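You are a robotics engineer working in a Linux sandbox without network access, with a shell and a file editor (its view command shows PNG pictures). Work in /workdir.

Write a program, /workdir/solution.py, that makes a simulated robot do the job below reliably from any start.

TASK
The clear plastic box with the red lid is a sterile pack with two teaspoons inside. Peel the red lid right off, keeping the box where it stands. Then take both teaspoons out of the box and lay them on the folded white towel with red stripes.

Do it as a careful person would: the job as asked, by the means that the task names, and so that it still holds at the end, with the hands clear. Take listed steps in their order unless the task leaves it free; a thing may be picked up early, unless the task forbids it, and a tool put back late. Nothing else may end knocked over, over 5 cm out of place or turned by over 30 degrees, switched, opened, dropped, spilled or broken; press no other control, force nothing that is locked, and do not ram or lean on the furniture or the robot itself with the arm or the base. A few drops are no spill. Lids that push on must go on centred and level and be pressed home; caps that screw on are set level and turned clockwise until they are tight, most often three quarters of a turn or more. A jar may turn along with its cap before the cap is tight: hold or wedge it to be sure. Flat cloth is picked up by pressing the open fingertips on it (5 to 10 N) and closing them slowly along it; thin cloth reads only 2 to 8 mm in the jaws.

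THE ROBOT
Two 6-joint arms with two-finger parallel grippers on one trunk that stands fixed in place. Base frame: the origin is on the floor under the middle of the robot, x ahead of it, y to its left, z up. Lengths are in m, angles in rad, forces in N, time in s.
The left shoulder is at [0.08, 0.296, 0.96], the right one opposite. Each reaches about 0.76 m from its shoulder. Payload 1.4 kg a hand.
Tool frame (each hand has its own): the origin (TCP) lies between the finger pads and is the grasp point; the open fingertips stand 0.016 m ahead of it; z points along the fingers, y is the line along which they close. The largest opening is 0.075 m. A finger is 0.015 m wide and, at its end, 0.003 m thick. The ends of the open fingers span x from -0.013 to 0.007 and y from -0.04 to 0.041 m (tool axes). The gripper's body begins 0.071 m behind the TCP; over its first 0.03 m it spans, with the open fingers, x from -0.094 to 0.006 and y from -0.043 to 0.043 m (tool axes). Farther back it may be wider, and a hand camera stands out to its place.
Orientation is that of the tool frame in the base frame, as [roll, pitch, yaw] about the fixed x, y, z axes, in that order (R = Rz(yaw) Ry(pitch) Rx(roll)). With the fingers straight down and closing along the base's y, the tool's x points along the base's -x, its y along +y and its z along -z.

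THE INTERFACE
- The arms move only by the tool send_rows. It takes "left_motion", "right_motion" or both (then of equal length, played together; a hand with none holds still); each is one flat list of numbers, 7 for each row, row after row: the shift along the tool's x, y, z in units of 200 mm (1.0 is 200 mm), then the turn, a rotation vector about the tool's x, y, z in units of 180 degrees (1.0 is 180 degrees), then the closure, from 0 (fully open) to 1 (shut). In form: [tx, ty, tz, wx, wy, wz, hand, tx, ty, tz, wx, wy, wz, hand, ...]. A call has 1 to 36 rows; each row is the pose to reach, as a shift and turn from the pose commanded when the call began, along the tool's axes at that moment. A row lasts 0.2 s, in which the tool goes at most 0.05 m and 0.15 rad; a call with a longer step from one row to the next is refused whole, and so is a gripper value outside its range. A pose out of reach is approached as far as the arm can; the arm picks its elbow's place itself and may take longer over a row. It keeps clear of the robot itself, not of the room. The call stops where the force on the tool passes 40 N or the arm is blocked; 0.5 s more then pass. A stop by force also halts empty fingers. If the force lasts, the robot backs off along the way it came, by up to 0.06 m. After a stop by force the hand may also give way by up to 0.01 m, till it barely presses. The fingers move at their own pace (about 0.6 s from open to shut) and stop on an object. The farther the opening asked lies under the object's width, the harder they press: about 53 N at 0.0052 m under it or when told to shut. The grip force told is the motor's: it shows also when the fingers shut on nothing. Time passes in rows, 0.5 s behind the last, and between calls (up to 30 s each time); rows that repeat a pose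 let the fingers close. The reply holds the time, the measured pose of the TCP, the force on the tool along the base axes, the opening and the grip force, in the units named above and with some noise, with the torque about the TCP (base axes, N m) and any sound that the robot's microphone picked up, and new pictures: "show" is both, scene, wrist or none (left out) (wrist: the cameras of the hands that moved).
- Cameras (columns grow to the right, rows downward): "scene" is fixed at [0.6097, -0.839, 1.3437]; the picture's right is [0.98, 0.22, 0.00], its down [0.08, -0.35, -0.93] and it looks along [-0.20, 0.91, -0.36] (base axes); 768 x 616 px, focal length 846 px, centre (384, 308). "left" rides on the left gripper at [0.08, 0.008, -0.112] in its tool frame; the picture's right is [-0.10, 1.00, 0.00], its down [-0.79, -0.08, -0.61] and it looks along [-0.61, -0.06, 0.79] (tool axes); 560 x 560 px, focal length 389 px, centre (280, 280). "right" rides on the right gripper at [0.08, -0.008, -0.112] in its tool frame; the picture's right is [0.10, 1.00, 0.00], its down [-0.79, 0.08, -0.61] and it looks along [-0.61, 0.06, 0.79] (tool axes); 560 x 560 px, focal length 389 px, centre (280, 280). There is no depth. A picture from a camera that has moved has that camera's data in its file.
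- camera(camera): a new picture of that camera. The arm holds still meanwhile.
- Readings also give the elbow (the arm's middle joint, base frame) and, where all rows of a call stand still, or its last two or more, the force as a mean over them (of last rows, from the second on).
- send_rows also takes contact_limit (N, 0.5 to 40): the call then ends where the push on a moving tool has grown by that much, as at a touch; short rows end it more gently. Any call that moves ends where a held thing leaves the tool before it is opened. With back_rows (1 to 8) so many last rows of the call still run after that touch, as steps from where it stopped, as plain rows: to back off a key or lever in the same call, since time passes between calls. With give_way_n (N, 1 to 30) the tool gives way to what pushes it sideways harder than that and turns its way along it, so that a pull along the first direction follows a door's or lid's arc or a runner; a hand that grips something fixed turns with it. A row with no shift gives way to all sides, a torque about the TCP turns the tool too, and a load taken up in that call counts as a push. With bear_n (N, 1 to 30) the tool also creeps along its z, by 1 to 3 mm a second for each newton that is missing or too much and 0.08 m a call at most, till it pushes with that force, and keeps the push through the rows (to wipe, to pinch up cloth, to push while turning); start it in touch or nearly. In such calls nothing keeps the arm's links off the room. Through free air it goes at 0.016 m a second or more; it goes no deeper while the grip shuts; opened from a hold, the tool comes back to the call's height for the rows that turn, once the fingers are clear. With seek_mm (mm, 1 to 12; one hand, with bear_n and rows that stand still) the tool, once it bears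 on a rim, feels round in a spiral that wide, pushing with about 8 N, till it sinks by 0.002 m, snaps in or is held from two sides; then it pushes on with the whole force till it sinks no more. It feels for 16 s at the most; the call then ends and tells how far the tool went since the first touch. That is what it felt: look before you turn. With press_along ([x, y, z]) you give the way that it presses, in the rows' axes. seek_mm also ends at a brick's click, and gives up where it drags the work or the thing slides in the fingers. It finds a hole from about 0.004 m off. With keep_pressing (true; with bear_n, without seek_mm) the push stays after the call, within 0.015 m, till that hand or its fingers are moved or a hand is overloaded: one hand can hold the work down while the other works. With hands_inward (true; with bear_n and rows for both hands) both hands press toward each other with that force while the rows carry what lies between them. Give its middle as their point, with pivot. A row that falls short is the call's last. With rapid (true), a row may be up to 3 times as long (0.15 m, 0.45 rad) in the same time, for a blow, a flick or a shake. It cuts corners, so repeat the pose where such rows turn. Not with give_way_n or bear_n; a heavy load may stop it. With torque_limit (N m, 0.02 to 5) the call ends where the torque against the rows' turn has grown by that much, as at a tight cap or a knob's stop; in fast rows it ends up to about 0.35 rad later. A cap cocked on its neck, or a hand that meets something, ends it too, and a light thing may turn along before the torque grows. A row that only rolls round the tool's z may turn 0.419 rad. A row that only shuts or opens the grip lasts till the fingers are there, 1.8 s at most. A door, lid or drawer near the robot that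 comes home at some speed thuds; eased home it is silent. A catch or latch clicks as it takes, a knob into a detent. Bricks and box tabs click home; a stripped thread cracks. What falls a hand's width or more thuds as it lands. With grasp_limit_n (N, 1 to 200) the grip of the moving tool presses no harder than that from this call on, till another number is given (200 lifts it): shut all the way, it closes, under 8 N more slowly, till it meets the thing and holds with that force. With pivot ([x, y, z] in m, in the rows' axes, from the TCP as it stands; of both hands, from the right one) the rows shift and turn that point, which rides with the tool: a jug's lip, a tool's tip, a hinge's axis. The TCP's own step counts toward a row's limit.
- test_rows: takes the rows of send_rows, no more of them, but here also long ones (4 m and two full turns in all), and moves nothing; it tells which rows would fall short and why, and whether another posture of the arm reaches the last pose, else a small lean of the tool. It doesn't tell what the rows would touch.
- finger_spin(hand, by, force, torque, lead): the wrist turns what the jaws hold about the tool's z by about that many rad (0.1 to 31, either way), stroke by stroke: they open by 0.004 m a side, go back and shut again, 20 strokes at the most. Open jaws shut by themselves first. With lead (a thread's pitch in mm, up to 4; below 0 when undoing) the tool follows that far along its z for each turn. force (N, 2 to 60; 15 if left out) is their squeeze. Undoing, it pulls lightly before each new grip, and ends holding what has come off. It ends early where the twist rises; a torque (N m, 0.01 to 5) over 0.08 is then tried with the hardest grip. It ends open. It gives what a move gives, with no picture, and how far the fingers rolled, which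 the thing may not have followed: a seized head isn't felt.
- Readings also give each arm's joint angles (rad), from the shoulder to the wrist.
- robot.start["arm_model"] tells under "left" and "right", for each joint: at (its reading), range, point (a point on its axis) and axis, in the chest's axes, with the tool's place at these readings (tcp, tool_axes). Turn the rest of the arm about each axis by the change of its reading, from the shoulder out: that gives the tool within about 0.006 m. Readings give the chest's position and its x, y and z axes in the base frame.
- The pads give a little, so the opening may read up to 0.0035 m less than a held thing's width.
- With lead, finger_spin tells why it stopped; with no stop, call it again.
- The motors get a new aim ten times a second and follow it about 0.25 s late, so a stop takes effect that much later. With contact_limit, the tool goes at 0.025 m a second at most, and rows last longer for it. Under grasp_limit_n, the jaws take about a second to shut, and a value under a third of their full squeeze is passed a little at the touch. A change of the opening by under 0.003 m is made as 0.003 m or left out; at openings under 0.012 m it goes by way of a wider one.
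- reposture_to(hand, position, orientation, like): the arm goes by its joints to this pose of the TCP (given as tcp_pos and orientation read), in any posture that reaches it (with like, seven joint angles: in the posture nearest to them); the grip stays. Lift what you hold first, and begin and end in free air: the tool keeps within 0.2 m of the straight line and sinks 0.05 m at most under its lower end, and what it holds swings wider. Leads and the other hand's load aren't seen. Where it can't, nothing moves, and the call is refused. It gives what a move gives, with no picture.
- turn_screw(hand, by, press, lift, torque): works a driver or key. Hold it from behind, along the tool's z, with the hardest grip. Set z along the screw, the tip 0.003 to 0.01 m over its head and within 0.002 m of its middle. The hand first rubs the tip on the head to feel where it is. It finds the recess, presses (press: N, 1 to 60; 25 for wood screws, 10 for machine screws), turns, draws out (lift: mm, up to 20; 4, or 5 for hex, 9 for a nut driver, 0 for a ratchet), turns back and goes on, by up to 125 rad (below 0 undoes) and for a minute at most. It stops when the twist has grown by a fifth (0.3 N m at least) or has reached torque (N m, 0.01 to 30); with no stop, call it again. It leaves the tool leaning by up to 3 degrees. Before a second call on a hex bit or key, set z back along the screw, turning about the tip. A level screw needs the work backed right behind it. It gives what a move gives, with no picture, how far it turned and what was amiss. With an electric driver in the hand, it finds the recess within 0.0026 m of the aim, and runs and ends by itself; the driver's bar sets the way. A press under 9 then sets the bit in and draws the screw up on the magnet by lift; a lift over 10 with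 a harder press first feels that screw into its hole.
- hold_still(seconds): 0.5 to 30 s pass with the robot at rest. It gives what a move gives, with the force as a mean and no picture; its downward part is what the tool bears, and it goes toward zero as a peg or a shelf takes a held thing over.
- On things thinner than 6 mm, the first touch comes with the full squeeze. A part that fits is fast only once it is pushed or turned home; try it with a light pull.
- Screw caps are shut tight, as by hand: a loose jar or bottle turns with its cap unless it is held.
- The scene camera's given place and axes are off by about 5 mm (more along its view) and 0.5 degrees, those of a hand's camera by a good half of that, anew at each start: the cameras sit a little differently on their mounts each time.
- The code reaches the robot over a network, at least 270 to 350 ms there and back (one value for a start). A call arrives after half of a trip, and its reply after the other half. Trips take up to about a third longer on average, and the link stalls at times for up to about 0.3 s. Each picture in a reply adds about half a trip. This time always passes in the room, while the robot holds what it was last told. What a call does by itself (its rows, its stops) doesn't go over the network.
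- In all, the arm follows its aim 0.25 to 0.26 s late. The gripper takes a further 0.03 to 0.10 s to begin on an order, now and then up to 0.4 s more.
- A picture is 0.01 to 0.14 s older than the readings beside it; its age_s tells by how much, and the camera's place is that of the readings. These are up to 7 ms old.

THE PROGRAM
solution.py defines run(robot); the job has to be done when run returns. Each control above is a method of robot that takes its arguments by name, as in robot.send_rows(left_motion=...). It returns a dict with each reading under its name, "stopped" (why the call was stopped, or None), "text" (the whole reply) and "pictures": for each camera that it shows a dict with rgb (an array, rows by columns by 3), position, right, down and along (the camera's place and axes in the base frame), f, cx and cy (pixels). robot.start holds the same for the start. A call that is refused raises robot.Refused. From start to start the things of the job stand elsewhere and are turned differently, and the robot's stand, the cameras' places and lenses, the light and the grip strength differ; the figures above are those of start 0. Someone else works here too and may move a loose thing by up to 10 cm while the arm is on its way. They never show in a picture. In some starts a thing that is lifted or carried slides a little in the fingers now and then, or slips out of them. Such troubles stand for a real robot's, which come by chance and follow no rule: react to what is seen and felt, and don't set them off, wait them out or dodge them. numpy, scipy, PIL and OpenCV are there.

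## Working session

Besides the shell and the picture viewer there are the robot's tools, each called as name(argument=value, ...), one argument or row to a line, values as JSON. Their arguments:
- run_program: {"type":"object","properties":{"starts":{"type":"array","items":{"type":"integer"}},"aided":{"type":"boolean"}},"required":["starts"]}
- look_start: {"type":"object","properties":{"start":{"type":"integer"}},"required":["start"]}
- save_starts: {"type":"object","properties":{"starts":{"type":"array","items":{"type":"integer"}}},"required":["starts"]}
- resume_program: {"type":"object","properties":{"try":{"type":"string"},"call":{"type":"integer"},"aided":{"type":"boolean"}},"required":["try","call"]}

Start 0 reads:
time: 0.0
left_tcp_pos: [0.2949, 0.2466, 0.8894]
left_orientation: [3.135, -0.016, 3.138]
left_wrist_force: [-0.2, 0.0, -0.4]
left_moment: [0.07, 0.02, -0.01]
left_width: 0.0751
left_grasp_force: 0.0
left_joint angles: [0.192, 0.127, 0.0, 2.059, 0.97, 1.574, 0.188]
left_elbow: [0.1129, 0.2902, 1.2222]
right_tcp_pos: [0.2931, -0.3784, 0.8845]
right_orientation: [-3.133, 0.005, -3.133]
right_wrist_force: [-1.1, 0.6, -0.2]
right_moment: [-0.01, 0.03, 0.0]
right_width: 0.0751
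right_grasp_force: 0.0
right_joint angles: [-0.269, 0.127, 0.0, 2.079, 0.93, 1.578, -0.278]
right_elbow: [0.111, -0.3142, 1.2219]
chest position: [0.0, -0.0001, 0.9598]
chest axes: [[1.0, 0.0, 0.0], [0.0, 1.0, 0.0], [0.0, 0.0, 1.0]]
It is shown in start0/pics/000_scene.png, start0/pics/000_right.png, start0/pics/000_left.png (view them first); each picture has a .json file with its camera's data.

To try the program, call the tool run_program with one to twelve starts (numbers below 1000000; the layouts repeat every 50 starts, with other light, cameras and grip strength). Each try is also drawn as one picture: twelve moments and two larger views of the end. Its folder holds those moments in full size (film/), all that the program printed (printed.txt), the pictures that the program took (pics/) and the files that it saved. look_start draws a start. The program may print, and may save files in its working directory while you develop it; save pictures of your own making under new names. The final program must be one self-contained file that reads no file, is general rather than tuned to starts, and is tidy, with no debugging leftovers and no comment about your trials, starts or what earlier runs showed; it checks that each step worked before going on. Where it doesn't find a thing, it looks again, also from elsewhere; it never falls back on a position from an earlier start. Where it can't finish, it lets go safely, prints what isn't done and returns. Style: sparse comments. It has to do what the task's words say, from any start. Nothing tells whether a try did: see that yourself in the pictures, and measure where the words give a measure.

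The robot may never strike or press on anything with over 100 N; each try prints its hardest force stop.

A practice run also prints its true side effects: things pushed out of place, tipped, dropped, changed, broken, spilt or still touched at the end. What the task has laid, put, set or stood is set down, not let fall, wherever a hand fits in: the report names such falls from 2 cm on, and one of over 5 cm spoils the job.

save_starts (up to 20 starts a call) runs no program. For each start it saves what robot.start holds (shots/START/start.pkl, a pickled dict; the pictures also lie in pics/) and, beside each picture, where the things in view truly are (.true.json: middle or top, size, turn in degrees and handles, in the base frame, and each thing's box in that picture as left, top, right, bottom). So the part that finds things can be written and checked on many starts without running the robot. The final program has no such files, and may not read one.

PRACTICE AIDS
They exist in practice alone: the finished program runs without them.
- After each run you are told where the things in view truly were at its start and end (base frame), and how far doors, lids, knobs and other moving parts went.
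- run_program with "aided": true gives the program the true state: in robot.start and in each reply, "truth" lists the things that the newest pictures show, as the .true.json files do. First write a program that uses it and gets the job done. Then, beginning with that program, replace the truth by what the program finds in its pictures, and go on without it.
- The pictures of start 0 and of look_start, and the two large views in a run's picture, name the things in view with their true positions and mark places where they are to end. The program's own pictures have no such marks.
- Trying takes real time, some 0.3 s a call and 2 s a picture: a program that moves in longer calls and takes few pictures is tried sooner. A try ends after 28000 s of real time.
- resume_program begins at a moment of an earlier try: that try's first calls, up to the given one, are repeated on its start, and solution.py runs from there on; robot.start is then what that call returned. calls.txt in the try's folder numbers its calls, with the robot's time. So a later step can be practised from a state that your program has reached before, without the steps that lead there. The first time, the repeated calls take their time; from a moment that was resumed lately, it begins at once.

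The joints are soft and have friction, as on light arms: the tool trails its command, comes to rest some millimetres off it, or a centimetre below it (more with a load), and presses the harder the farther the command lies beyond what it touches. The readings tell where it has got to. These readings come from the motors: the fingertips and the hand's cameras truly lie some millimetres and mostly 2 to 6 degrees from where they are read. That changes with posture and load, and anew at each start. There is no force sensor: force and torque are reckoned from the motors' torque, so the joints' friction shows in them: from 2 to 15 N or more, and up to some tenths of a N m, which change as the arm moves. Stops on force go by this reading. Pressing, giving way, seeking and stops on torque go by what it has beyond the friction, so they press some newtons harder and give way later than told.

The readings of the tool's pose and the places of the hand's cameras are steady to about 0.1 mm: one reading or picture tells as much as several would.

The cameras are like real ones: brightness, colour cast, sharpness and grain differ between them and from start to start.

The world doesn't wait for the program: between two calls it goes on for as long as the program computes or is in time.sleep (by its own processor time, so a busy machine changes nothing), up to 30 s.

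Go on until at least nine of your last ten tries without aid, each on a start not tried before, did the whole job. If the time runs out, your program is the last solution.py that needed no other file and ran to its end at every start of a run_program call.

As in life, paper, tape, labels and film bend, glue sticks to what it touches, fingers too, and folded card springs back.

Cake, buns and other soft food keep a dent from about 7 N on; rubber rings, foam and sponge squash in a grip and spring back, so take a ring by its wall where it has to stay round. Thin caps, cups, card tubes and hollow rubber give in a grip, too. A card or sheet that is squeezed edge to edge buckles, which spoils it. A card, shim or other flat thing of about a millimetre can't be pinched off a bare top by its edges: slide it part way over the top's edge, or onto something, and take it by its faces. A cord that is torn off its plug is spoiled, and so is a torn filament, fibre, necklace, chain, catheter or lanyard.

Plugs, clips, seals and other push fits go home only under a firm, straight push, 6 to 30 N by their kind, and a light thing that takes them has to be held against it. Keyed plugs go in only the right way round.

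```bash
cd /workdir; ls -laR . | head -50; cat start0/pics/*.json; nproc; python3 -V
```

```text
.:
total 16
drwxr-xr-x  4 agent agent 4096 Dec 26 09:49 .
drwxr-xr-x 22 root  root  4096 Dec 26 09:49 ..
drwxr-xr-x  2 agent agent 4096 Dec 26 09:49 pics
drwxr-xr-x  3 agent agent 4096 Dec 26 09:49 start0

./pics:
total 8
drwxr-xr-x 2 agent agent 4096 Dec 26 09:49 .
drwxr-xr-x 4 agent agent 4096 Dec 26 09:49 ..

./start0:
total 12
drwxr-xr-x 3 agent agent 4096 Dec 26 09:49 .
drwxr-xr-x 4 agent agent 4096 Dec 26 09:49 ..
drwxr-xr-x 2 agent agent 4096 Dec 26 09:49 pics

./start0/pics:
total 1328
drwxr-xr-x 2 agent agent   4096 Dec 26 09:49 .
drwxr-xr-x 3 agent agent   4096 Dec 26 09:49 ..
-rw-r--r-- 1 agent agent    198 Jan  1  1970 000_left.json
-rw-r--r-- 1 agent agent 316903 Jan  1  1970 000_left.png
-rw-r--r-- 1 agent agent    199 Jan  1  1970 000_right.json
-rw-r--r-- 1 agent agent 330877 Jan  1  1970 000_right.png
-rw-r--r-- 1 agent agent    197 Jan  1  1970 000_scene.json
-rw-r--r-- 1 agent agent 686698 Jan  1  1970 000_scene.png
{"position": [0.217, 0.2543, 1.0024], "right": [0.1015, 0.9948, 0.0057], "down": [0.7962, -0.0847, 0.5992], "along": [0.5966, -0.0562, -0.8007], "f": 389.0, "cx": 280.0, "cy": 280.0, "age_s": 0.039}{"position": [0.213, -0.3855, 0.9953], "right": [-0.1051, 0.9945, -0.0099], "down": [0.7833, 0.0888, 0.6153], "along": [0.6128, 0.0569, -0.7882], "f": 389.0, "cx": 280.0, "cy": 280.0, "age_s": 0.055}{"position": [0.6097, -0.839, 1.3437], "right": [0.9758, 0.2189, 0.0], "down": [0.0778, -0.3468, -0.9347], "along": [-0.2046, 0.9121, -0.3554], "f": 846.2, "cx": 384.0, "cy": 308.0, "age_s": 0.033}2
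Python 3.13.15
```

View /workdir/start0/pics/000_scene.png

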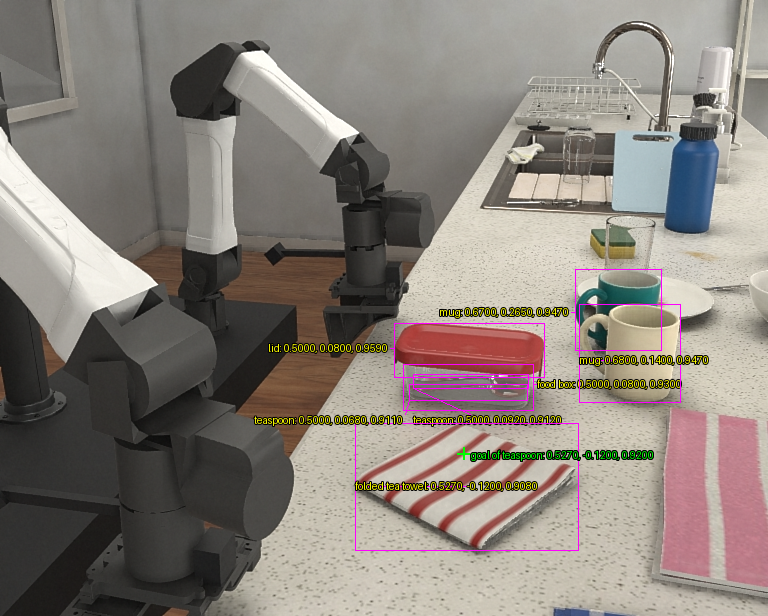

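View /workdir/start0/pics/000_right.png

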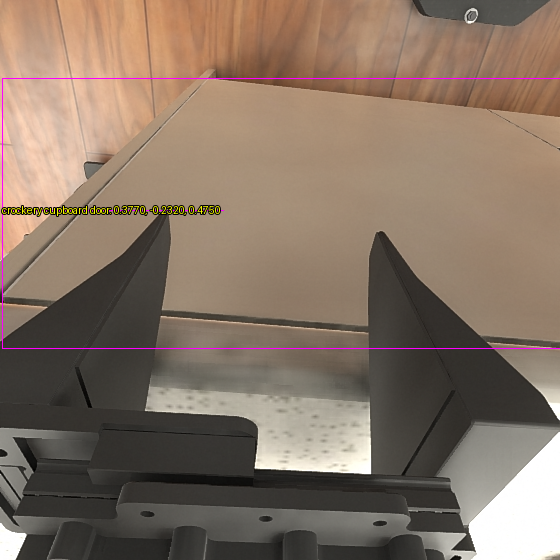

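View /workdir/start0/pics/000_left.png

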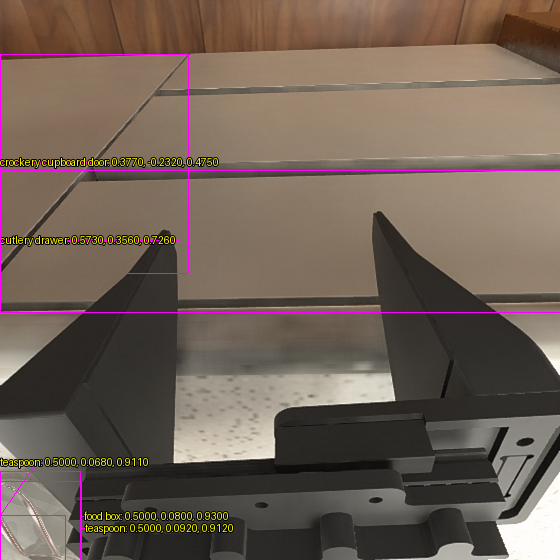

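save_starts(
  starts=[0,1,2,3,4,5,6,7,8,9,10,11,12,13,14,15,16,17,18,19],
)

```text
shots/0: start.pkl, pics/000_scene.true.json, pics/000_right.true.json, pics/000_left.true.json
shots/1: start.pkl, pics/000_scene.true.json, pics/000_right.true.json, pics/000_left.true.json
shots/2: start.pkl, pics/000_scene.true.json, pics/000_right.true.json, pics/000_left.true.json
shots/3: start.pkl, pics/000_scene.true.json, pics/000_right.true.json, pics/000_left.true.json
shots/4: start.pkl, pics/000_scene.true.json, pics/000_right.true.json, pics/000_left.true.json
shots/5: start.pkl, pics/000_scene.true.json, pics/000_right.true.json, pics/000_left.true.json
shots/6: start.pkl, pics/000_scene.true.json, pics/000_right.true.json, pics/000_left.true.json
shots/7: start.pkl, pics/000_scene.true.json, pics/000_right.true.json, pics/000_left.true.json
shots/8: start.pkl, pics/000_scene.true.json, pics/000_right.true.json, pics/000_left.true.json
shots/9: start.pkl, pics/000_scene.true.json, pics/000_right.true.json, pics/000_left.true.json
shots/10: start.pkl, pics/000_scene.true.json, pics/000_right.true.json, pics/000_left.true.json
shots/11: start.pkl, pics/000_scene.true.json, pics/000_right.true.json, pics/000_left.true.json
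shots/12: start.pkl, pics/000_scene.true.json, pics/000_right.true.json, pics/000_left.true.json
shots/13: start.pkl, pics/000_scene.true.json, pics/000_right.true.json, pics/000_left.true.json
shots/14: start.pkl, pics/000_scene.true.json, pics/000_right.true.json, pics/000_left.true.json
shots/15: start.pkl, pics/000_scene.true.json, pics/000_right.true.json, pics/000_left.true.json
shots/16: start.pkl, pics/000_scene.true.json, pics/000_right.true.json, pics/000_left.true.json
shots/17: start.pkl, pics/000_scene.true.json, pics/000_right.true.json, pics/000_left.true.json
shots/18: start.pkl, pics/000_scene.true.json, pics/000_right.true.json, pics/000_left.true.json
shots/19: start.pkl, pics/000_scene.true.json, pics/000_right.true.json, pics/000_left.true.json
```

```bash
cd /workdir; ls -R shots | head -30; ls pics | head; cat shots/0/pics/*scene*.true.json; python3 -c "
import pickle
d=pickle.load(open('shots/0/start.pkl','rb'))
for k,v in d.items():
    if k!='pictures': print(k,v)
"
```

```text
shots:
0
1
10
11
12
13
14
15
16
17
18
19
2
3
4
5
6
7
8
9

shots/0:
pics
start.pkl

shots/0/pics:
000_left.json
000_left.png
000_left.true.json
{"time_s": 0.0, "things": [{"name": "food box", "centre": [0.5, 0.08, 0.93], "size": [0.162, 0.09, 0.061], "yaw": 0.0, "tilt": 0, "foot_top_z": [0.9, 0.961], "box": [403, 364, 533, 410]}, {"name": "teaspoon", "centre": [0.5, 0.092, 0.912], "size": [0.14, 0.029, 0.014], "yaw": 1.0, "tilt": 23, "foot_top_z": [0.899, 0.924], "handles": [[0.481, 0.092, 0.911]], "box": [413, 374, 528, 388]}, {"name": "folded tea towel", "centre": [0.527, -0.12, 0.908], "size": [0.158, 0.164, 0.017], "yaw": 149.0, "tilt": 0, "foot_top_z": [0.899, 0.917], "box": [355, 423, 578, 550]}, {"name": "teaspoon", "centre": [0.5, 0.068, 0.911], "size": [0.14, 0.029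, 0.014], "yaw": 1.0, "tilt": 9, "foot_top_z": [0.902, 0.921], "handles": [[0.481, 0.067, 0.911]], "box": [409, 384, 527, 400]}, {"name": "lid", "centre": [0.5, 0.08, 0.959], "size": [0.17, 0.098, 0.017], "yaw": 0.0, "tilt": 0, "foot_top_z": [0.951, 0.968], "box": [394, 323, 544, 377]}, {"name": "cutlery drawer", "centre": [0.573, 0.356, 0.726], "handles": [[0.377, 0.36, 0.823]], "moves": "slides", "axis": [-1.0, 0.0, 0.0], "now": 0.0, "shut_open": [0.0, 0.42]}, {"name": "mug", "centre": [0.67, 0.265, 0.947], "size": [0.116, 0.078, 0.095], "yaw": -150.0, "tilt": 0, "foot_top_z": [0.9, 0.995], "handles": [[0.624, 0.238, 0.955]], "box": [575, 269, 661, 350]}, {"name": "mug", "centre": [0.68, 0.14, 0.947], "size": [0.116, 0.078, 0.095], "yaw": 160.0, "tilt": 0, "foot_top_z": [0.9, 0.995], "handles": [[0.63, 0.158, 0.955]], "box": [579, 304, 680, 402]}, {"name": "crockery cupboard door", "centre": [0.377, -0.232, 0.475], "handles": [[0.377, -0.012, 0.823]], "moves": "turns", "axis": [0.0, 0.0, 1.0], "pivot": [0.37, -0.514, 0.5], "now": 0.0, "shut_open": [0.0, 100.0]}]}stopped None
text time: 0.0
left_tcp_pos: [0.2949, 0.2466, 0.8894]
left_orientation: [3.135, -0.016, 3.138]
left_wrist_force: [-0.2, 0.0, -0.4]
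left_moment: [0.07, 0.02, -0.01]
left_width: 0.0751
left_grasp_force: 0.0
left_joint angles: [0.192, 0.127, 0.0, 2.059, 0.97, 1.574, 0.188]
left_elbow: [0.1129, 0.2902, 1.2222]
right_tcp_pos: [0.2931, -0.3784, 0.8845]
right_orientation: [-3.133, 0.005, -3.133]
right_wrist_force: [-1.1, 0.6, -0.2]
right_moment: [-0.01, 0.03, 0.0]
right_width: 0.0751
right_grasp_force: 0.0
right_joint angles: [-0.269, 0.127, 0.0, 2.079, 0.93, 1.578, -0.278]
right_elbow: [0.111, -0.3142, 1.2219]
chest position: [0.0, -0.0001, 0.9598]
chest axes: [[1.0, 0.0, 0.0], [0.0, 1.0, 0.0], [0.0, 0.0, 1.0]]
time 0.0
left_tcp_pos [0.2949, 0.2466, 0.8894]
left_orientation [3.135, -0.016, 3.138]
left_wrist_force [-0.2, 0.0, -0.4]
left_moment [0.07, 0.02, -0.01]
left_width 0.0751
left_grasp_force 0.0
left_joint angles [0.192, 0.127, 0.0, 2.059, 0.97, 1.574, 0.188]
left_elbow [0.1129, 0.2902, 1.2222]
right_tcp_pos [0.2931, -0.3784, 0.8845]
right_orientation [-3.133, 0.005, -3.133]
right_wrist_force [-1.1, 0.6, -0.2]
right_moment [-0.01, 0.03, 0.0]
right_width 0.0751
right_grasp_force 0.0
right_joint angles [-0.269, 0.127, 0.0, 2.079, 0.93, 1.578, -0.278]
right_elbow [0.111, -0.3142, 1.2219]
chest position [0.0, -0.0001, 0.9598]
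chest axes [[1.0, 0.0, 0.0], [0.0, 1.0, 0.0], [0.0, 0.0, 1.0]]
arm_model {'left': {'at': [0.19181, 0.12741, 0.0, 2.06019, 0.97058, 1.57464, 0.1885], 'range': [[-2.58309, 3.01942], [-1.53589, 2.05949], [0.0, 0.0], [0.03491, 3.05433], [-1.53589, 1.53589], [0.03491, 3.10669], [-2.05949, 2.05949]], 'point': [[0.06, 0.3, -0.0409], [0.0796, 0.2962, 0.0], [0.0796, 0.2962, 0.0], [0.1126, 0.2898, 0.2619], [0.3428, 0.2451, 0.1691], [0.3804, 0.2378, 0.0944], [0.3411, 0.2456, 0.0598]], 'axis': [[0.0, 0.0, -1.0], [0.1906, 0.9817, 0.0], [0.0, 0.0, 0.0], [0.1906, 0.9817, 0.0], [0.1906, 0.9817, 0.0], [0.9815, -0.1906, -0.0167], [0.0157, -0.007, 0.9999]], 'slides': [False, False, False, False, False, False, False], 'tcp': [0.295, 0.2466, -0.0705], 'tool_axes': [[-0.9999, 0.0033, 0.0157], [0.0034, 1.0, 0.007], [-0.0157, 0.007, -0.9999]]}, 'right': {'at': [-0.2693, 0.12689, 0.0, 2.07799, 0.92956, 1.57848, -0.27768], 'range': [[-2.58309, 3.01942], [-1.53589, 2.05949], [0.0, 0.0], [0.03491, 3.05433], [-1.53589, 1.53589], [0.03491, 3.10669], [-2.05949, 2.05949]], 'point': [[0.06, -0.3, -0.0409], [0.0793, -0.3053, 0.0], [0.0793, -0.3053, 0.0], [0.1115, -0.3142, 0.2619], [0.336, -0.3762, 0.1651], [0.3746, -0.3869, 0.0913], [0.3367, -0.3767, 0.0558]], 'axis': [[0.0, 0.0, 1.0], [0.2661, 0.9639, 0.0], [0.0, 0.0, 0.0], [0.2661, 0.9639, 0.0], [0.2661, 0.9639, 0.0], [-0.9639, 0.2661, -0.0071], [0.0048, -0.0093, -0.9999]], 'slides': [False, False, False, False, False, False, False], 'tcp': [0.2933, -0.3783, -0.0754], 'tool_axes': [[-1.0, -0.0083, -0.0047], [-0.0083, 0.9999, -0.0094], [0.0048, -0.0093, -0.9999]]}}
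```

save_starts(
  starts=[20,21,22,23,24,25,26,27,28,29],
)

```text
shots/20: start.pkl, pics/000_scene.true.json, pics/000_right.true.json, pics/000_left.true.json
shots/21: start.pkl, pics/000_scene.true.json, pics/000_right.true.json, pics/000_left.true.json
shots/22: start.pkl, pics/000_scene.true.json, pics/000_right.true.json, pics/000_left.true.json
shots/23: start.pkl, pics/000_scene.true.json, pics/000_right.true.json, pics/000_left.true.json
shots/24: start.pkl, pics/000_scene.true.json, pics/000_right.true.json, pics/000_left.true.json
shots/25: start.pkl, pics/000_scene.true.json, pics/000_right.true.json, pics/000_left.true.json
shots/26: start.pkl, pics/000_scene.true.json, pics/000_right.true.json, pics/000_left.true.json
shots/27: start.pkl, pics/000_scene.true.json, pics/000_right.true.json, pics/000_left.true.json
shots/28: start.pkl, pics/000_scene.true.json, pics/000_right.true.json, pics/000_left.true.json
shots/29: start.pkl, pics/000_scene.true.json, pics/000_right.true.json, pics/000_left.true.json
```

```bash
cd /workdir; cat > summ.py <<'E'
import pickle,json,glob,os
from PIL import Image
import numpy as np
ss=sorted(int(s) for s in os.listdir('shots'))
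for s in ss:
    d=pickle.load(open(f'shots/{s}/start.pkl','rb'))
    t=json.load(open(f'shots/{s}/pics/000_scene.true.json'))
    p=d['pictures']['scene']
    print(s,'cam',p['position'],p['along'],round(p['f']),p['rgb'].shape,'chest',d['chest position'],'L',d['left_tcp_pos'],'R',d['right_tcp_pos'])
    for th in t['things']:
        if 'size' in th: print('    ',th['name'],th['centre'],th['size'],th['yaw'],th['tilt'],th['foot_top_z'])
for k in range(0,len(ss),6):
    W=Image.new('RGB',(768*3,616*2))
    for i,s in enumerate(ss[k:k+6]):
        d=pickle.load(open(f'shots/{s}/start.pkl','rb'))
        W.paste(Image.fromarray(d['pictures']['scene']['rgb']),(768*(i%3),616*(i//3)))
    W.save(f'/tmp/m{k//6}.png')
E
python3 summ.py | head -150
```

```text
0 cam [ 0.6097 -0.839   1.3437] [-0.2046  0.9121 -0.3554] 846 (616, 768, 3) chest [0.0, -0.0001, 0.9598] L [0.2949, 0.2466, 0.8894] R [0.2931, -0.3784, 0.8845]
     food box [0.5, 0.08, 0.93] [0.162, 0.09, 0.061] 0.0 0 [0.9, 0.961]
     teaspoon [0.5, 0.092, 0.912] [0.14, 0.029, 0.014] 1.0 23 [0.899, 0.924]
     folded tea towel [0.527, -0.12, 0.908] [0.158, 0.164, 0.017] 149.0 0 [0.899, 0.917]
     teaspoon [0.5, 0.068, 0.911] [0.14, 0.029, 0.014] 1.0 9 [0.902, 0.921]
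     lid [0.5, 0.08, 0.959] [0.17, 0.098, 0.017] 0.0 0 [0.951, 0.968]
     mug [0.67, 0.265, 0.947] [0.116, 0.078, 0.095] -150.0 0 [0.9, 0.995]
     mug [0.68, 0.14, 0.947] [0.116, 0.078, 0.095] 160.0 0 [0.9, 0.995]
1 cam [ 1.2334 -0.045   1.2777] [-9.613e-01 -5.000e-04 -2.754e-01] 846 (616, 768, 3) chest [0.0001, -0.0, 0.9601] L [0.3068, 0.3024, 0.8846] R [0.3032, -0.3006, 0.8842]
     food box [0.55, 0.13, 0.93] [0.162, 0.09, 0.061] 0.0 0 [0.9, 0.961]
     teaspoon [0.55, 0.142, 0.912] [0.14, 0.029, 0.014] 1.0 23 [0.899, 0.924]
     folded tea towel [0.49, -0.191, 0.908] [0.158, 0.164, 0.017] -176.0 0 [0.899, 0.917]
     teaspoon [0.55, 0.118, 0.911] [0.14, 0.029, 0.014] 1.0 9 [0.902, 0.921]
     lid [0.55, 0.13, 0.959] [0.17, 0.098, 0.017] 0.0 0 [0.951, 0.968]
2 cam [ 1.0774 -0.4756  1.3661] [-0.7948  0.4508 -0.4063] 846 (616, 768, 3) chest [0.0001, -0.0, 0.9599] L [0.2923, 0.378, 0.8854] R [0.2926, -0.3783, 0.8846]
     food box [0.5, 0.13, 0.93] [0.162, 0.09, 0.061] 0.0 0 [0.9, 0.961]
     teaspoon [0.5, 0.142, 0.912] [0.14, 0.029, 0.014] 1.0 23 [0.899, 0.924]
     folded tea towel [0.465, -0.166, 0.908] [0.158, 0.164, 0.017] 66.0 0 [0.899, 0.917]
     teaspoon [0.5, 0.118, 0.911] [0.14, 0.029, 0.014] 1.0 9 [0.902, 0.921]
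     lid [0.5, 0.13, 0.959] [0.17, 0.098, 0.017] 0.0 0 [0.951, 0.968]
     mug [0.68, 0.19, 0.947] [0.116, 0.078, 0.095] 160.0 0 [0.9, 0.995]
3 cam [ 0.4816 -0.8194  1.1999] [-0.016   0.9748 -0.2224] 844 (616, 768, 3) chest [-0.0, 0.0001, 0.9601] L [0.3048, 0.2983, 0.885] R [0.3061, -0.298, 0.8845]
     food box [0.55, 0.13, 0.93] [0.162, 0.09, 0.061] 0.0 0 [0.9, 0.961]
     teaspoon [0.55, 0.142, 0.912] [0.14, 0.029, 0.014] 1.0 23 [0.899, 0.924]
     folded tea towel [0.472, -0.194, 0.908] [0.158, 0.164, 0.017] -26.0 0 [0.899, 0.917]
     teaspoon [0.55, 0.118, 0.911] [0.14, 0.029, 0.014] 1.0 9 [0.902, 0.921]
     lid [0.55, 0.13, 0.959] [0.17, 0.098, 0.017] 0.0 0 [0.951, 0.968]
     teaspoon [0.562, 0.375, 0.719] [0.14, 0.029, 0.014] 0.0 0 [0.712, 0.726]
     turner [0.67, 0.233, 0.718] [0.327, 0.077, 0.019] 0.0 0 [0.708, 0.727]
     cutlery tray [0.64, 0.49, 0.733] [0.29, 0.36, 0.05] -90.0 0 [0.708, 0.758]
     wooden spoon [0.67, 0.295, 0.716] [0.299, 0.048, 0.016] 0.0 0 [0.708, 0.724]
     mug [0.72, 0.315, 0.947] [0.116, 0.078, 0.095] -150.0 0 [0.9, 0.995]
4 cam [ 0.659  -0.7428  1.3699] [-0.2794  0.8709 -0.4044] 838 (616, 768, 3) chest [-0.0001, 0.0, 0.96] L [0.3057, 0.2977, 0.8848] R [0.3028, -0.2997, 0.8844]
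     food box [0.55, 0.13, 0.93] [0.162, 0.09, 0.061] 0.0 0 [0.9, 0.961]
     teaspoon [0.55, 0.142, 0.912] [0.14, 0.029, 0.014] 1.0 23 [0.899, 0.924]
     folded tea towel [0.514, -0.089, 0.908] [0.158, 0.164, 0.017] 107.0 0 [0.899, 0.917]
     teaspoon [0.55, 0.118, 0.911] [0.14, 0.029, 0.014] 1.0 9 [0.902, 0.921]
     lid [0.55, 0.13, 0.959] [0.17, 0.098, 0.017] 0.0 0 [0.951, 0.968]
     turner [0.67, 0.233, 0.718] [0.327, 0.077, 0.019] 0.0 0 [0.708, 0.727]
     cutlery tray [0.64, 0.49, 0.733] [0.29, 0.36, 0.05] -90.0 0 [0.708, 0.758]
     wooden spoon [0.67, 0.295, 0.716] [0.299, 0.048, 0.016] 0.0 0 [0.708, 0.724]
     mug [0.72, 0.315, 0.947] [0.116, 0.078, 0.095] -150.0 0 [0.9, 0.995]
     spoon [0.607, 0.524, 0.721] [0.189, 0.039, 0.018] 0.0 0 [0.712, 0.73]
5 cam [ 1.1782 -0.2791  1.3042] [-0.9176  0.2518 -0.3077] 846 (616, 768, 3) chest [0.0, 0.0, 0.9599] L [0.2939, 0.3767, 0.8852] R [0.2937, -0.378, 0.8845]
     food box [0.5, 0.13, 0.93] [0.162, 0.09, 0.061] 0.0 0 [0.9, 0.961]
     teaspoon [0.5, 0.142, 0.912] [0.14, 0.029, 0.014] 1.0 23 [0.899, 0.924]
     folded tea towel [0.435, -0.205, 0.908] [0.158, 0.164, 0.017] -4.0 0 [0.899, 0.917]
     teaspoon [0.5, 0.118, 0.911] [0.14, 0.029, 0.014] 1.0 9 [0.902, 0.921]
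     lid [0.5, 0.13, 0.959] [0.17, 0.098, 0.017] 0.0 0 [0.951, 0.968]
     mug [0.68, 0.19, 0.947] [0.116, 0.078, 0.095] 160.0 0 [0.9, 0.995]
6 cam [ 0.6998 -0.697   1.3986] [-0.3599  0.8138 -0.4564] 792 (616, 768, 3) chest [-0.0002, -0.0, 0.9599] L [0.3029, 0.3004, 0.8874] R [0.3055, -0.2991, 0.8843]
     food box [0.55, 0.13, 0.93] [0.162, 0.09, 0.061] 0.0 0 [0.9, 0.961]
     teaspoon [0.55, 0.142, 0.912] [0.14, 0.029, 0.014] 1.0 23 [0.899, 0.924]
     folded tea towel [0.468, -0.109, 0.908] [0.158, 0.164, 0.017] 111.0 0 [0.899, 0.917]
     teaspoon [0.55, 0.118, 0.911] [0.14, 0.029, 0.014] 1.0 9 [0.902, 0.921]
     lid [0.55, 0.13, 0.959] [0.17, 0.098, 0.017] 0.0 0 [0.951, 0.968]
     turner [0.67, 0.233, 0.718] [0.327, 0.077, 0.019] 0.0 0 [0.708, 0.727]
     cutlery tray [0.64, 0.49, 0.733] [0.29, 0.36, 0.05] -90.0 0 [0.708, 0.758]
     wooden spoon [0.67, 0.295, 0.716] [0.299, 0.048, 0.016] 0.0 0 [0.708, 0.724]
     mug [0.72, 0.315, 0.947] [0.116, 0.078, 0.095] -150.0 0 [0.9, 0.995]
7 cam [ 0.9672 -0.627   1.2268] [-0.741   0.6352 -0.2176] 846 (616, 768, 3) chest [0.0002, -0.0002, 0.9602] L [0.2962, 0.2471, 0.8903] R [0.2929, -0.3779, 0.8847]
     food box [0.5, 0.08, 0.93] [0.162, 0.09, 0.061] 0.0 0 [0.9, 0.961]
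     teaspoon [0.5, 0.092, 0.912] [0.14, 0.029, 0.014] 1.0 23 [0.899, 0.924]
     folded tea towel [0.444, -0.088, 0.908] [0.158, 0.164, 0.017] 82.0 0 [0.899, 0.917]
     teaspoon [0.5, 0.068, 0.911] [0.14, 0.029, 0.014] 1.0 9 [0.902, 0.921]
     lid [0.5, 0.08, 0.959] [0.17, 0.098, 0.017] 0.0 0 [0.951, 0.968]
     mug [0.68, 0.14, 0.947] [0.116, 0.078, 0.095] 160.0 0 [0.9, 0.995]
8 cam [ 0.9367 -0.617   1.3535] [-0.6801  0.6326 -0.3705] 846 (616, 768, 3) chest [-0.0001, -0.0001, 0.9599] L [0.2956, 0.245, 0.891] R [0.2926, -0.3781, 0.8843]
     food box [0.5, 0.13, 0.93] [0.162, 0.09, 0.061] 0.0 0 [0.9, 0.961]
     teaspoon [0.5, 0.142, 0.912] [0.14, 0.029, 0.014] 1.0 23 [0.899, 0.924]
     folded tea towel [0.454, -0.058, 0.908] [0.158, 0.164, 0.017] -78.0 0 [0.899, 0.917]
     teaspoon [0.5, 0.118, 0.911] [0.14, 0.029, 0.014] 1.0 9 [0.902, 0.921]
     lid [0.5, 0.13, 0.959] [0.17, 0.098, 0.017] 0.0 0 [0.951, 0.968]
9 cam [ 0.8599 -0.9307  1.7295] [-0.3806  0.7321 -0.5649] 846 (616, 768, 3) chest [0.0, -0.0, 0.9602] L [0.2927, 0.3761, 0.8849] R [0.2932, -0.3762, 0.8845]
     food box [0.5, 0.18, 0.93] [0.162, 0.09, 0.061] 0.0 0 [0.9, 0.961]
     teaspoon [0.5, 0.192, 0.912] [0.14, 0.029, 0.014] 1.0 23 [0.899, 0.924]
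     folded tea towel [0.462, -0.094, 0.908] [0.158, 0.164, 0.017] 136.0 0 [0.899, 0.917]
     teaspoon [0.5, 0.168, 0.911] [0.14, 0.029, 0.014] 1.0 9 [0.902, 0.921]
     lid [0.5, 0.18, 0.959] [0.17, 0.098, 0.017] 0.0 0 [0.951, 0.968]
     mug [0.67, 0.365, 0.947] [0.116, 0.078, 0.095] -150.0 0 [0.9, 0.995]
     mug [0.68, 0.24, 0.947] [0.116, 0.078, 0.095] 160.0 0 [0.9, 0.995]
10 cam [ 0.7572 -0.7451  1.3858] [-0.3182  0.8572 -0.4048] 846 (616, 768, 3) chest [0.0001, 0.0002, 0.96] L [0.3072, 0.3027, 0.8849] R [0.306, -0.3004, 0.8845]
     food box [0.55, 0.13, 0.93] [0.162, 0.09, 0.061] 0.0 0 [0.9, 0.961]
     teaspoon [0.55, 0.142, 0.912] [0.14, 0.029, 0.014] 1.0 23 [0.899, 0.924]
     folded tea towel [0.597, -0.061, 0.908] [0.158, 0.164, 0.017] -2.0 0 [0.899, 0.917]
     teaspoon [0.55, 0.118, 0.911] [0.14, 0.029, 0.014] 1.0 9 [0.902, 0.921]
     lid [0.55, 0.13, 0.959] [0.17, 0.098, 0.017] 0.0 0 [0.951, 0.968]
     cutlery tray [0.64, 0.49, 0.733] [0.29, 0.36, 0.05] -90.0 0 [0.708, 0.758]
     mug [0.72, 0.315, 0.947] [0.116, 0.078, 0.095] -150.0 0 [0.9, 0.995]
11 cam [ 0.7944 -0.778   1.2525] [-0.4753  0.8357 -0.2751] 846 (616, 768, 3) chest [-0.0001, 0.0, 0.9599] L [0.2929, 0.3787, 0.8846] R [0.2926, -0.3753, 0.8843]
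     food box [0.5, 0.18, 0.93] [0.162, 0.09, 0.061] 0.0 0 [0.9, 0.961]
     teaspoon [0.5, 0.192, 0.912] [0.14, 0.029, 0.014] 1.0 23 [0.899, 0.924]
     folded tea towel [0.48, -0.174, 0.908] [0.158, 0.164, 0.017] 65.0 0 [0.899, 0.917]
     teaspoon [0.5, 0.168, 0.911] [0.14, 0.029, 0.014] 1.0 9 [0.902, 0.921]
     lid [0.5, 0.18, 0.959] [0.17, 0.098, 0.017] 0.0 0 [0.951, 0.968]
     mug [0.67, 0.365, 0.947] [0.116, 0.078, 0.095] -150.0 0 [0.9, 0.995]
     mug [0.68, 0.24, 0.947] [0.116, 0.078, 0.095] 160.0 0 [0.9, 0.995]
12 cam [ 0.4426 -0.6941  1.5237] [-0.0158  0.8066 -0.5909] 738 (616, 768, 3) chest [-0.0001, -0.0, 0.9601] L [0.308, 0.3026, 0.8851] R [0.3063, -0.3003, 0.8845]
     food box [0.55, 0.13, 0.93] [0.162, 0.09, 0.061] 0.0 0 [0.9, 0.961]
     teaspoon [0.55, 0.142, 0.912] [0.14, 0.029, 0.014] 1.0 23 [0.899, 0.924]
     folded tea towel [0.518, -0.156, 0.908] [0.158, 0.164, 0.017] 175.0 0 [0.899, 0.917]
     teaspoon [0.55, 0.118, 0.911] [0.14, 0.029, 0.014] 1.0 9 [0.902, 0.921]
     lid [0.55, 0.13, 0.959] [0.17, 0.098, 0.017] 0.0 0 [0.951, 0.968]
     mug [0.72, 0.315, 0.947] [0.116, 0.078, 0.095] -150.0 0 [0.9, 0.995]
13 cam [ 0.5076 -0.8226  1.2525] [-0.0127  0.973  -0.2304] 846 (616, 768, 3) chest [-0.0, -0.0002, 0.9599] L [0.3066, 0.2998, 0.8864] R [0.3064, -0.3002, 0.8846]
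     food box [0.55, 0.13, 0.93] [0.162, 0.09, 0.061] 0.0 0 [0.9, 0.961]
     teaspoon [0.55, 0.142, 0.912] [0.14, 0.029, 0.014] 1.0 23 [0.899, 0.924]
     folded tea towel [0.569, -0.049, 0.908] [0.158, 0.164, 0.017] 10.0 0 [0.899, 0.917]
     teaspoon [0.55, 0.118, 0.911] [0.14, 0.029, 0.014] 1.0 9 [0.902, 0.921]
     lid [0.55, 0.13, 0.959] [0.17, 0.098, 0.017] 0.0 0 [0.951, 0.968]
     mug [0.72, 0.315, 0.947] [0.116, 0.078, 0.095] -150.0 0 [0.9, 0.995]
14 cam [ 1.0886 -0.5904  1.2007] [-0.8173  0.5436 -0.1914] 846 (616, 768, 3) chest [0.0001, 0.0001, 0.9599] L [0.2929, 0.3777, 0.8848] R [0.2925, -0.3785, 0.8845]
     food box [0.5, 0.08, 0.93] [0.162, 0.09, 0.061] 0.0 0 [0.9, 0.961]
     teaspoon [0.5, 0.092, 0.912] [0.14, 0.029, 0.014] 1.0 23 [0.899, 0.924]
     folded tea towel [0.516, -0.126, 0.908] [0.158, 0.164, 0.017] -160.0 0 [0.899, 0.917]
     teaspoon [0.5, 0.068, 0.911] [0.14, 0.029, 0.014] 1.0 9 [0.902, 0.921]
     lid [0.5, 0.08, 0.959] [0.17, 0.098, 0.017] 0.0 0 [0.951, 0.968]
15 cam [ 1.0492 -0.4962  1.3704] [-0.7402  0.5365 -0.4053] 846 (616, 768, 3) chest [-0.0001, -0.0, 0.9601] L [0.3057, 0.2976, 0.8856] R [0.3081, -0.2991, 0.8844]
     food box [0.55, 0.13, 0.93] [0.162, 0.09, 0.061] 0.0 0 [0.9, 0.961]
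     teaspoon [0.55, 0.142, 0.912] [0.14, 0.029, 0.014] 1.0 23 [0.899, 0.924]
     folded tea towel [0.526, -0.029, 0.908] [0.158, 0.164, 0.017] 98.0 0 [0.899, 0.917]
     teaspoon [0.55, 0.118, 0.911] [0.14, 0.029, 0.014] 1.0 9 [0.902, 0.921]
     lid [0.55, 0.13, 0.959] [0.17, 0.098, 0.017] 0.0 0 [0.951, 0.968]
     turner [0.67, 0.233, 0.718] [0.327, 0.077, 0.019] 0.0 0 [0.708, 0.727]
     cutlery tray [0.64, 0.49, 0.733] [0.29, 0.36, 0.05] -90.0 0 [0.708, 0.758]
     wooden spoon [0.67, 0.295, 0.716] [0.299, 0.048, 0.016] 0.0 0 [0.708, 0.724]
16 cam [ 0.8804 -0.6601  1.275 ] [-0.5456  0.7816 -0.3022] 844 (616, 768, 3) chest [0.0, 0.0002, 0.96] L [0.3059, 0.2978, 0.8855] R [0.308, -0.2973, 0.8853]
     food box [0.55, 0.13, 0.93] [0.162, 0.09, 0.061] 0.0 0 [0.9, 0.961]
     teaspoon [0.55, 0.142, 0.912] [0.14, 0.029, 0.014] 1.0 23 [0.899, 0.924]
     folded tea towel [0.49, -0.091, 0.908] [0.158, 0.164, 0.017] 127.0 0 [0.899, 0.917]
     teaspoon [0.55, 0.118, 0.911] [0.14, 0.029, 0.014] 1.0 9 [0.902, 0.921]
     lid [0.55, 0.13, 0.959] [0.17, 0.098, 0.017] 0.0 0 [0.951, 0.968]
     turner [0.67, 0.233, 0.718] [0.327, 0.077, 0.019] 0.0 0 [0.708, 0.727]
     cutlery tray [0.64, 0.49, 0.733] [0.29, 0.36, 0.05] -90.0 0 [0.708, 0.758]
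     wooden spoon [0.67, 0.295, 0.716] [0.299, 0.048, 0.016] 0.0 0 [0.708, 0.724]
     mug [0.72, 0.315, 0.947] [0.116, 0.078, 0.095] -150.0 0 [0.9, 0.995]
17 cam [ 0.5771 -1.1426  1.3807] [-0.0863  0.9495 -0.3016] 846 (616, 768, 3) chest [-0.0, -0.0001, 0.9601] L [0.3056, 0.3024, 0.8843] R [0.306, -0.3002, 0.8842]
     food box [0.55, 0.13, 0.93] [0.162, 0.09, 0.061] 0.0 0 [0.9, 0.961]
     teaspoon [0.55, 0.142, 0.912] [0.14, 0.029, 0.014] 1.0 23 [0.899, 0.924]
     folded tea towel [0.497, -0.218, 0.908] [0.158, 0.164, 0.017] -103.0 0 [0.899, 0.917]
     teaspoon [0.55, 0.118, 0.911] [0.14, 0.029, 0.014] 1.0 9 [0.902, 0.921]
     lid [0.55, 0.13, 0.959] [0.17, 0.098, 0.017] 0.0 0 [0.951, 0.968]
     turner [0.67, 0.233, 0.718] [0.327, 0.077, 0.019] 0.0 0 [0.708, 0.727]
     cutlery tray [0.64, 0.49, 0.733] [0.29, 0.36, 0.05] -90.0 0 [0.708, 0.758]
     mug [0.72, 0.315, 0.947] [0.116, 0.078, 0.095] -150.0 0 [0.9, 0.995]
18 cam [ 0.4472 -0.8171  1.3149] [ 0.1043  0.9507 -0.2921] 846 (616, 768, 3) chest [-0.0001, 0.0001, 0.9599] L [0.3073, 0.2978, 0.8854] R [0.3063, -0.2981, 0.8846]
     food box [0.55, 0.13, 0.93] [0.162, 0.09, 0.061] 0.0 0 [0.9, 0.961]
     teaspoon [0.55, 0.142, 0.912] [0.14, 0.029, 0.014] 1.0 23 [0.899, 0.924]
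     folded tea towel [0.615, -0.053, 0.908] [0.158, 0.164, 0.017] 138.0 0 [0.899, 0.917]
     teaspoon [0.55, 0.118, 0.911] [0.14, 0.029, 0.014] 1.0 9 [0.902, 0.921]
```

View /tmp/m0.png

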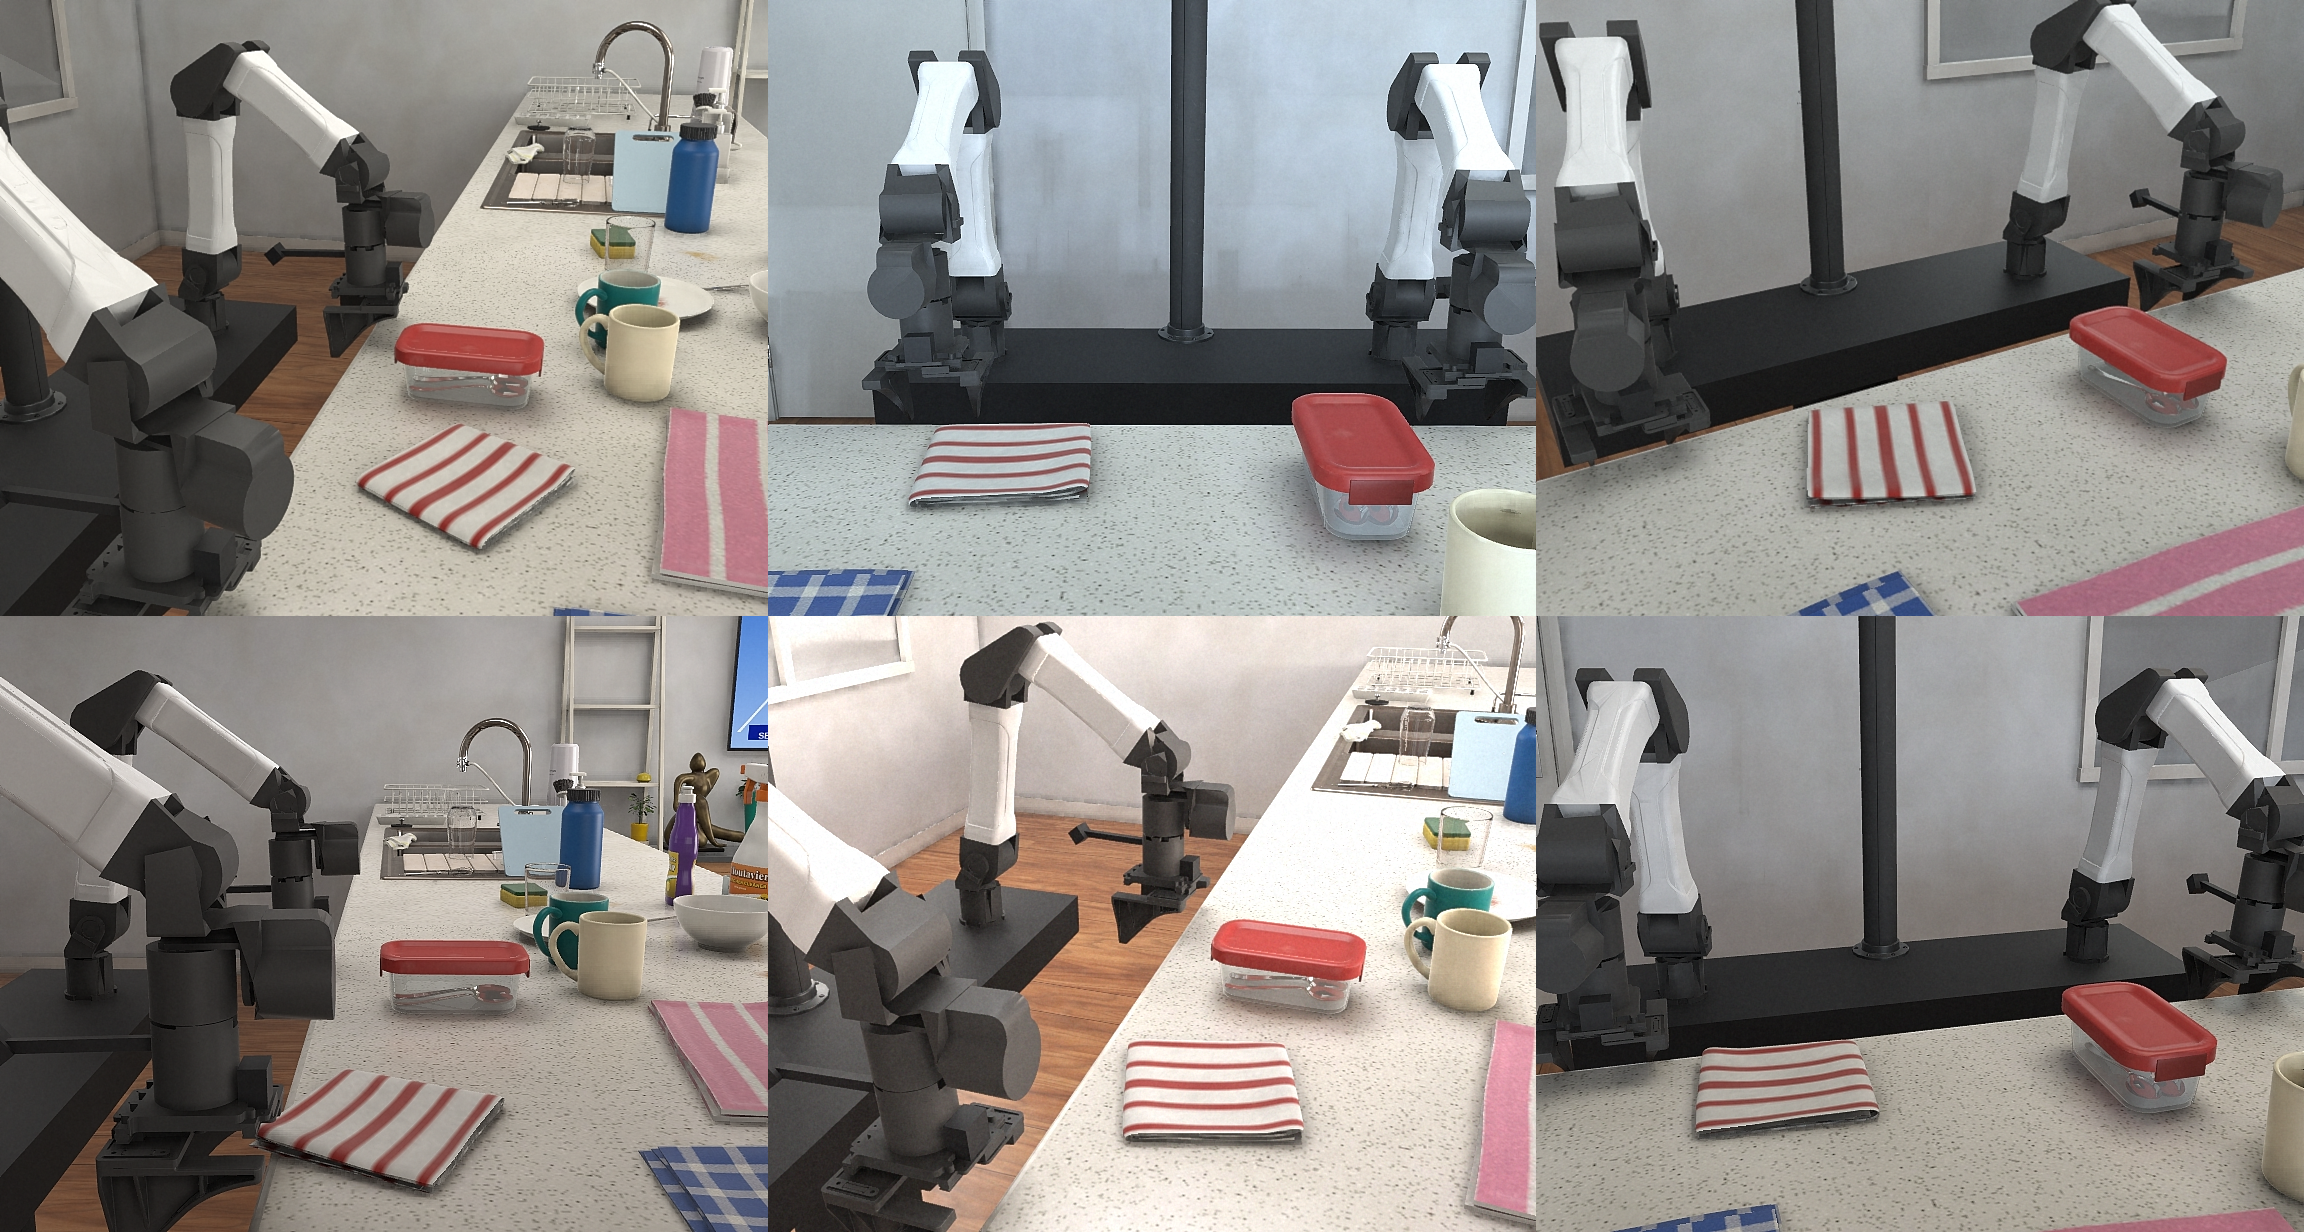

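```bash
cd /workdir; python3 - <<'E'
import pickle,json,os
from PIL import Image
import numpy as np
ss=sorted(int(s) for s in os.listdir('shots'))
W=Image.new('RGB',(400*5,300*6))
for i,s in enumerate(ss):
    d=pickle.load(open(f'shots/{s}/start.pkl','rb'))
    t=json.load(open(f'shots/{s}/pics/000_scene.true.json'))
    T={x['name']:x for x in t['things']}
    b=T['lid']['box']; cx=(b[0]+b[2])/2; cy=(b[1]+b[3])/2+15
    W.paste(Image.fromarray(d['pictures']['scene']['rgb']).crop((cx-100,cy-75,cx+100,cy+75)).resize((400,300),Image.LANCZOS),(400*(i%5),300*(i//5)))
    print(s,T['lid']['centre'],T['lid']['yaw'],T['folded tea towel']['centre'],T['folded tea towel']['yaw'], d['pictures']['scene']['position'])
W.save('/tmp/a.png')
E
```

```text
0 [0.5, 0.08, 0.959] 0.0 [0.527, -0.12, 0.908] 149.0 [ 0.6097 -0.839   1.3437]
1 [0.55, 0.13, 0.959] 0.0 [0.49, -0.191, 0.908] -176.0 [ 1.2334 -0.045   1.2777]
2 [0.5, 0.13, 0.959] 0.0 [0.465, -0.166, 0.908] 66.0 [ 1.0774 -0.4756  1.3661]
3 [0.55, 0.13, 0.959] 0.0 [0.472, -0.194, 0.908] -26.0 [ 0.4816 -0.8194  1.1999]
4 [0.55, 0.13, 0.959] 0.0 [0.514, -0.089, 0.908] 107.0 [ 0.659  -0.7428  1.3699]
5 [0.5, 0.13, 0.959] 0.0 [0.435, -0.205, 0.908] -4.0 [ 1.1782 -0.2791  1.3042]
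6 [0.55, 0.13, 0.959] 0.0 [0.468, -0.109, 0.908] 111.0 [ 0.6998 -0.697   1.3986]
7 [0.5, 0.08, 0.959] 0.0 [0.444, -0.088, 0.908] 82.0 [ 0.9672 -0.627   1.2268]
8 [0.5, 0.13, 0.959] 0.0 [0.454, -0.058, 0.908] -78.0 [ 0.9367 -0.617   1.3535]
9 [0.5, 0.18, 0.959] 0.0 [0.462, -0.094, 0.908] 136.0 [ 0.8599 -0.9307  1.7295]
10 [0.55, 0.13, 0.959] 0.0 [0.597, -0.061, 0.908] -2.0 [ 0.7572 -0.7451  1.3858]
11 [0.5, 0.18, 0.959] 0.0 [0.48, -0.174, 0.908] 65.0 [ 0.7944 -0.778   1.2525]
12 [0.55, 0.13, 0.959] 0.0 [0.518, -0.156, 0.908] 175.0 [ 0.4426 -0.6941  1.5237]
13 [0.55, 0.13, 0.959] 0.0 [0.569, -0.049, 0.908] 10.0 [ 0.5076 -0.8226  1.2525]
14 [0.5, 0.08, 0.959] 0.0 [0.516, -0.126, 0.908] -160.0 [ 1.0886 -0.5904  1.2007]
15 [0.55, 0.13, 0.959] 0.0 [0.526, -0.029, 0.908] 98.0 [ 1.0492 -0.4962  1.3704]
16 [0.55, 0.13, 0.959] 0.0 [0.49, -0.091, 0.908] 127.0 [ 0.8804 -0.6601  1.275 ]
17 [0.55, 0.13, 0.959] 0.0 [0.497, -0.218, 0.908] -103.0 [ 0.5771 -1.1426  1.3807]
18 [0.55, 0.13, 0.959] 0.0 [0.615, -0.053, 0.908] 138.0 [ 0.4472 -0.8171  1.3149]
19 [0.5, 0.08, 0.959] 0.0 [0.519, -0.094, 0.908] -93.0 [ 0.3074 -0.7657  1.512 ]
20 [0.5, 0.08, 0.959] 0.0 [0.478, -0.206, 0.908] -112.0 [ 0.5239 -0.7602  1.5076]
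21 [0.55, 0.18, 0.959] 0.0 [0.467, -0.123, 0.908] -42.0 [ 1.3755 -0.6253  1.3448]
22 [0.55, 0.13, 0.959] 0.0 [0.617, -0.077, 0.908] 148.0 [ 0.6979 -1.0886  1.5484]
23 [0.55, 0.18, 0.959] 0.0 [0.487, -0.1, 0.908] -40.0 [0.4447 0.8122 1.1938]
24 [0.55, 0.13, 0.959] 0.0 [0.478, -0.115, 0.908] 5.0 [ 1.432  -0.505   1.3966]
25 [0.55, 0.13, 0.959] 0.0 [0.507, -0.06, 0.908] 22.0 [ 0.6926 -0.7523  1.3015]
26 [0.5, 0.18, 0.959] 0.0 [0.481, 0.019, 0.908] -104.0 [ 1.2774 -0.0637  1.2695]
27 [0.55, 0.08, 0.959] 0.0 [0.579, -0.14, 0.908] 124.0 [ 1.4793 -0.5641  1.4724]
28 [0.55, 0.13, 0.959] 0.0 [0.473, -0.102, 0.908] 82.0 [ 0.5119 -0.7752  1.3289]
29 [0.55, 0.08, 0.959] 0.0 [0.508, -0.11, 0.908] -8.0 [ 0.8526 -0.6456  1.3908]
```

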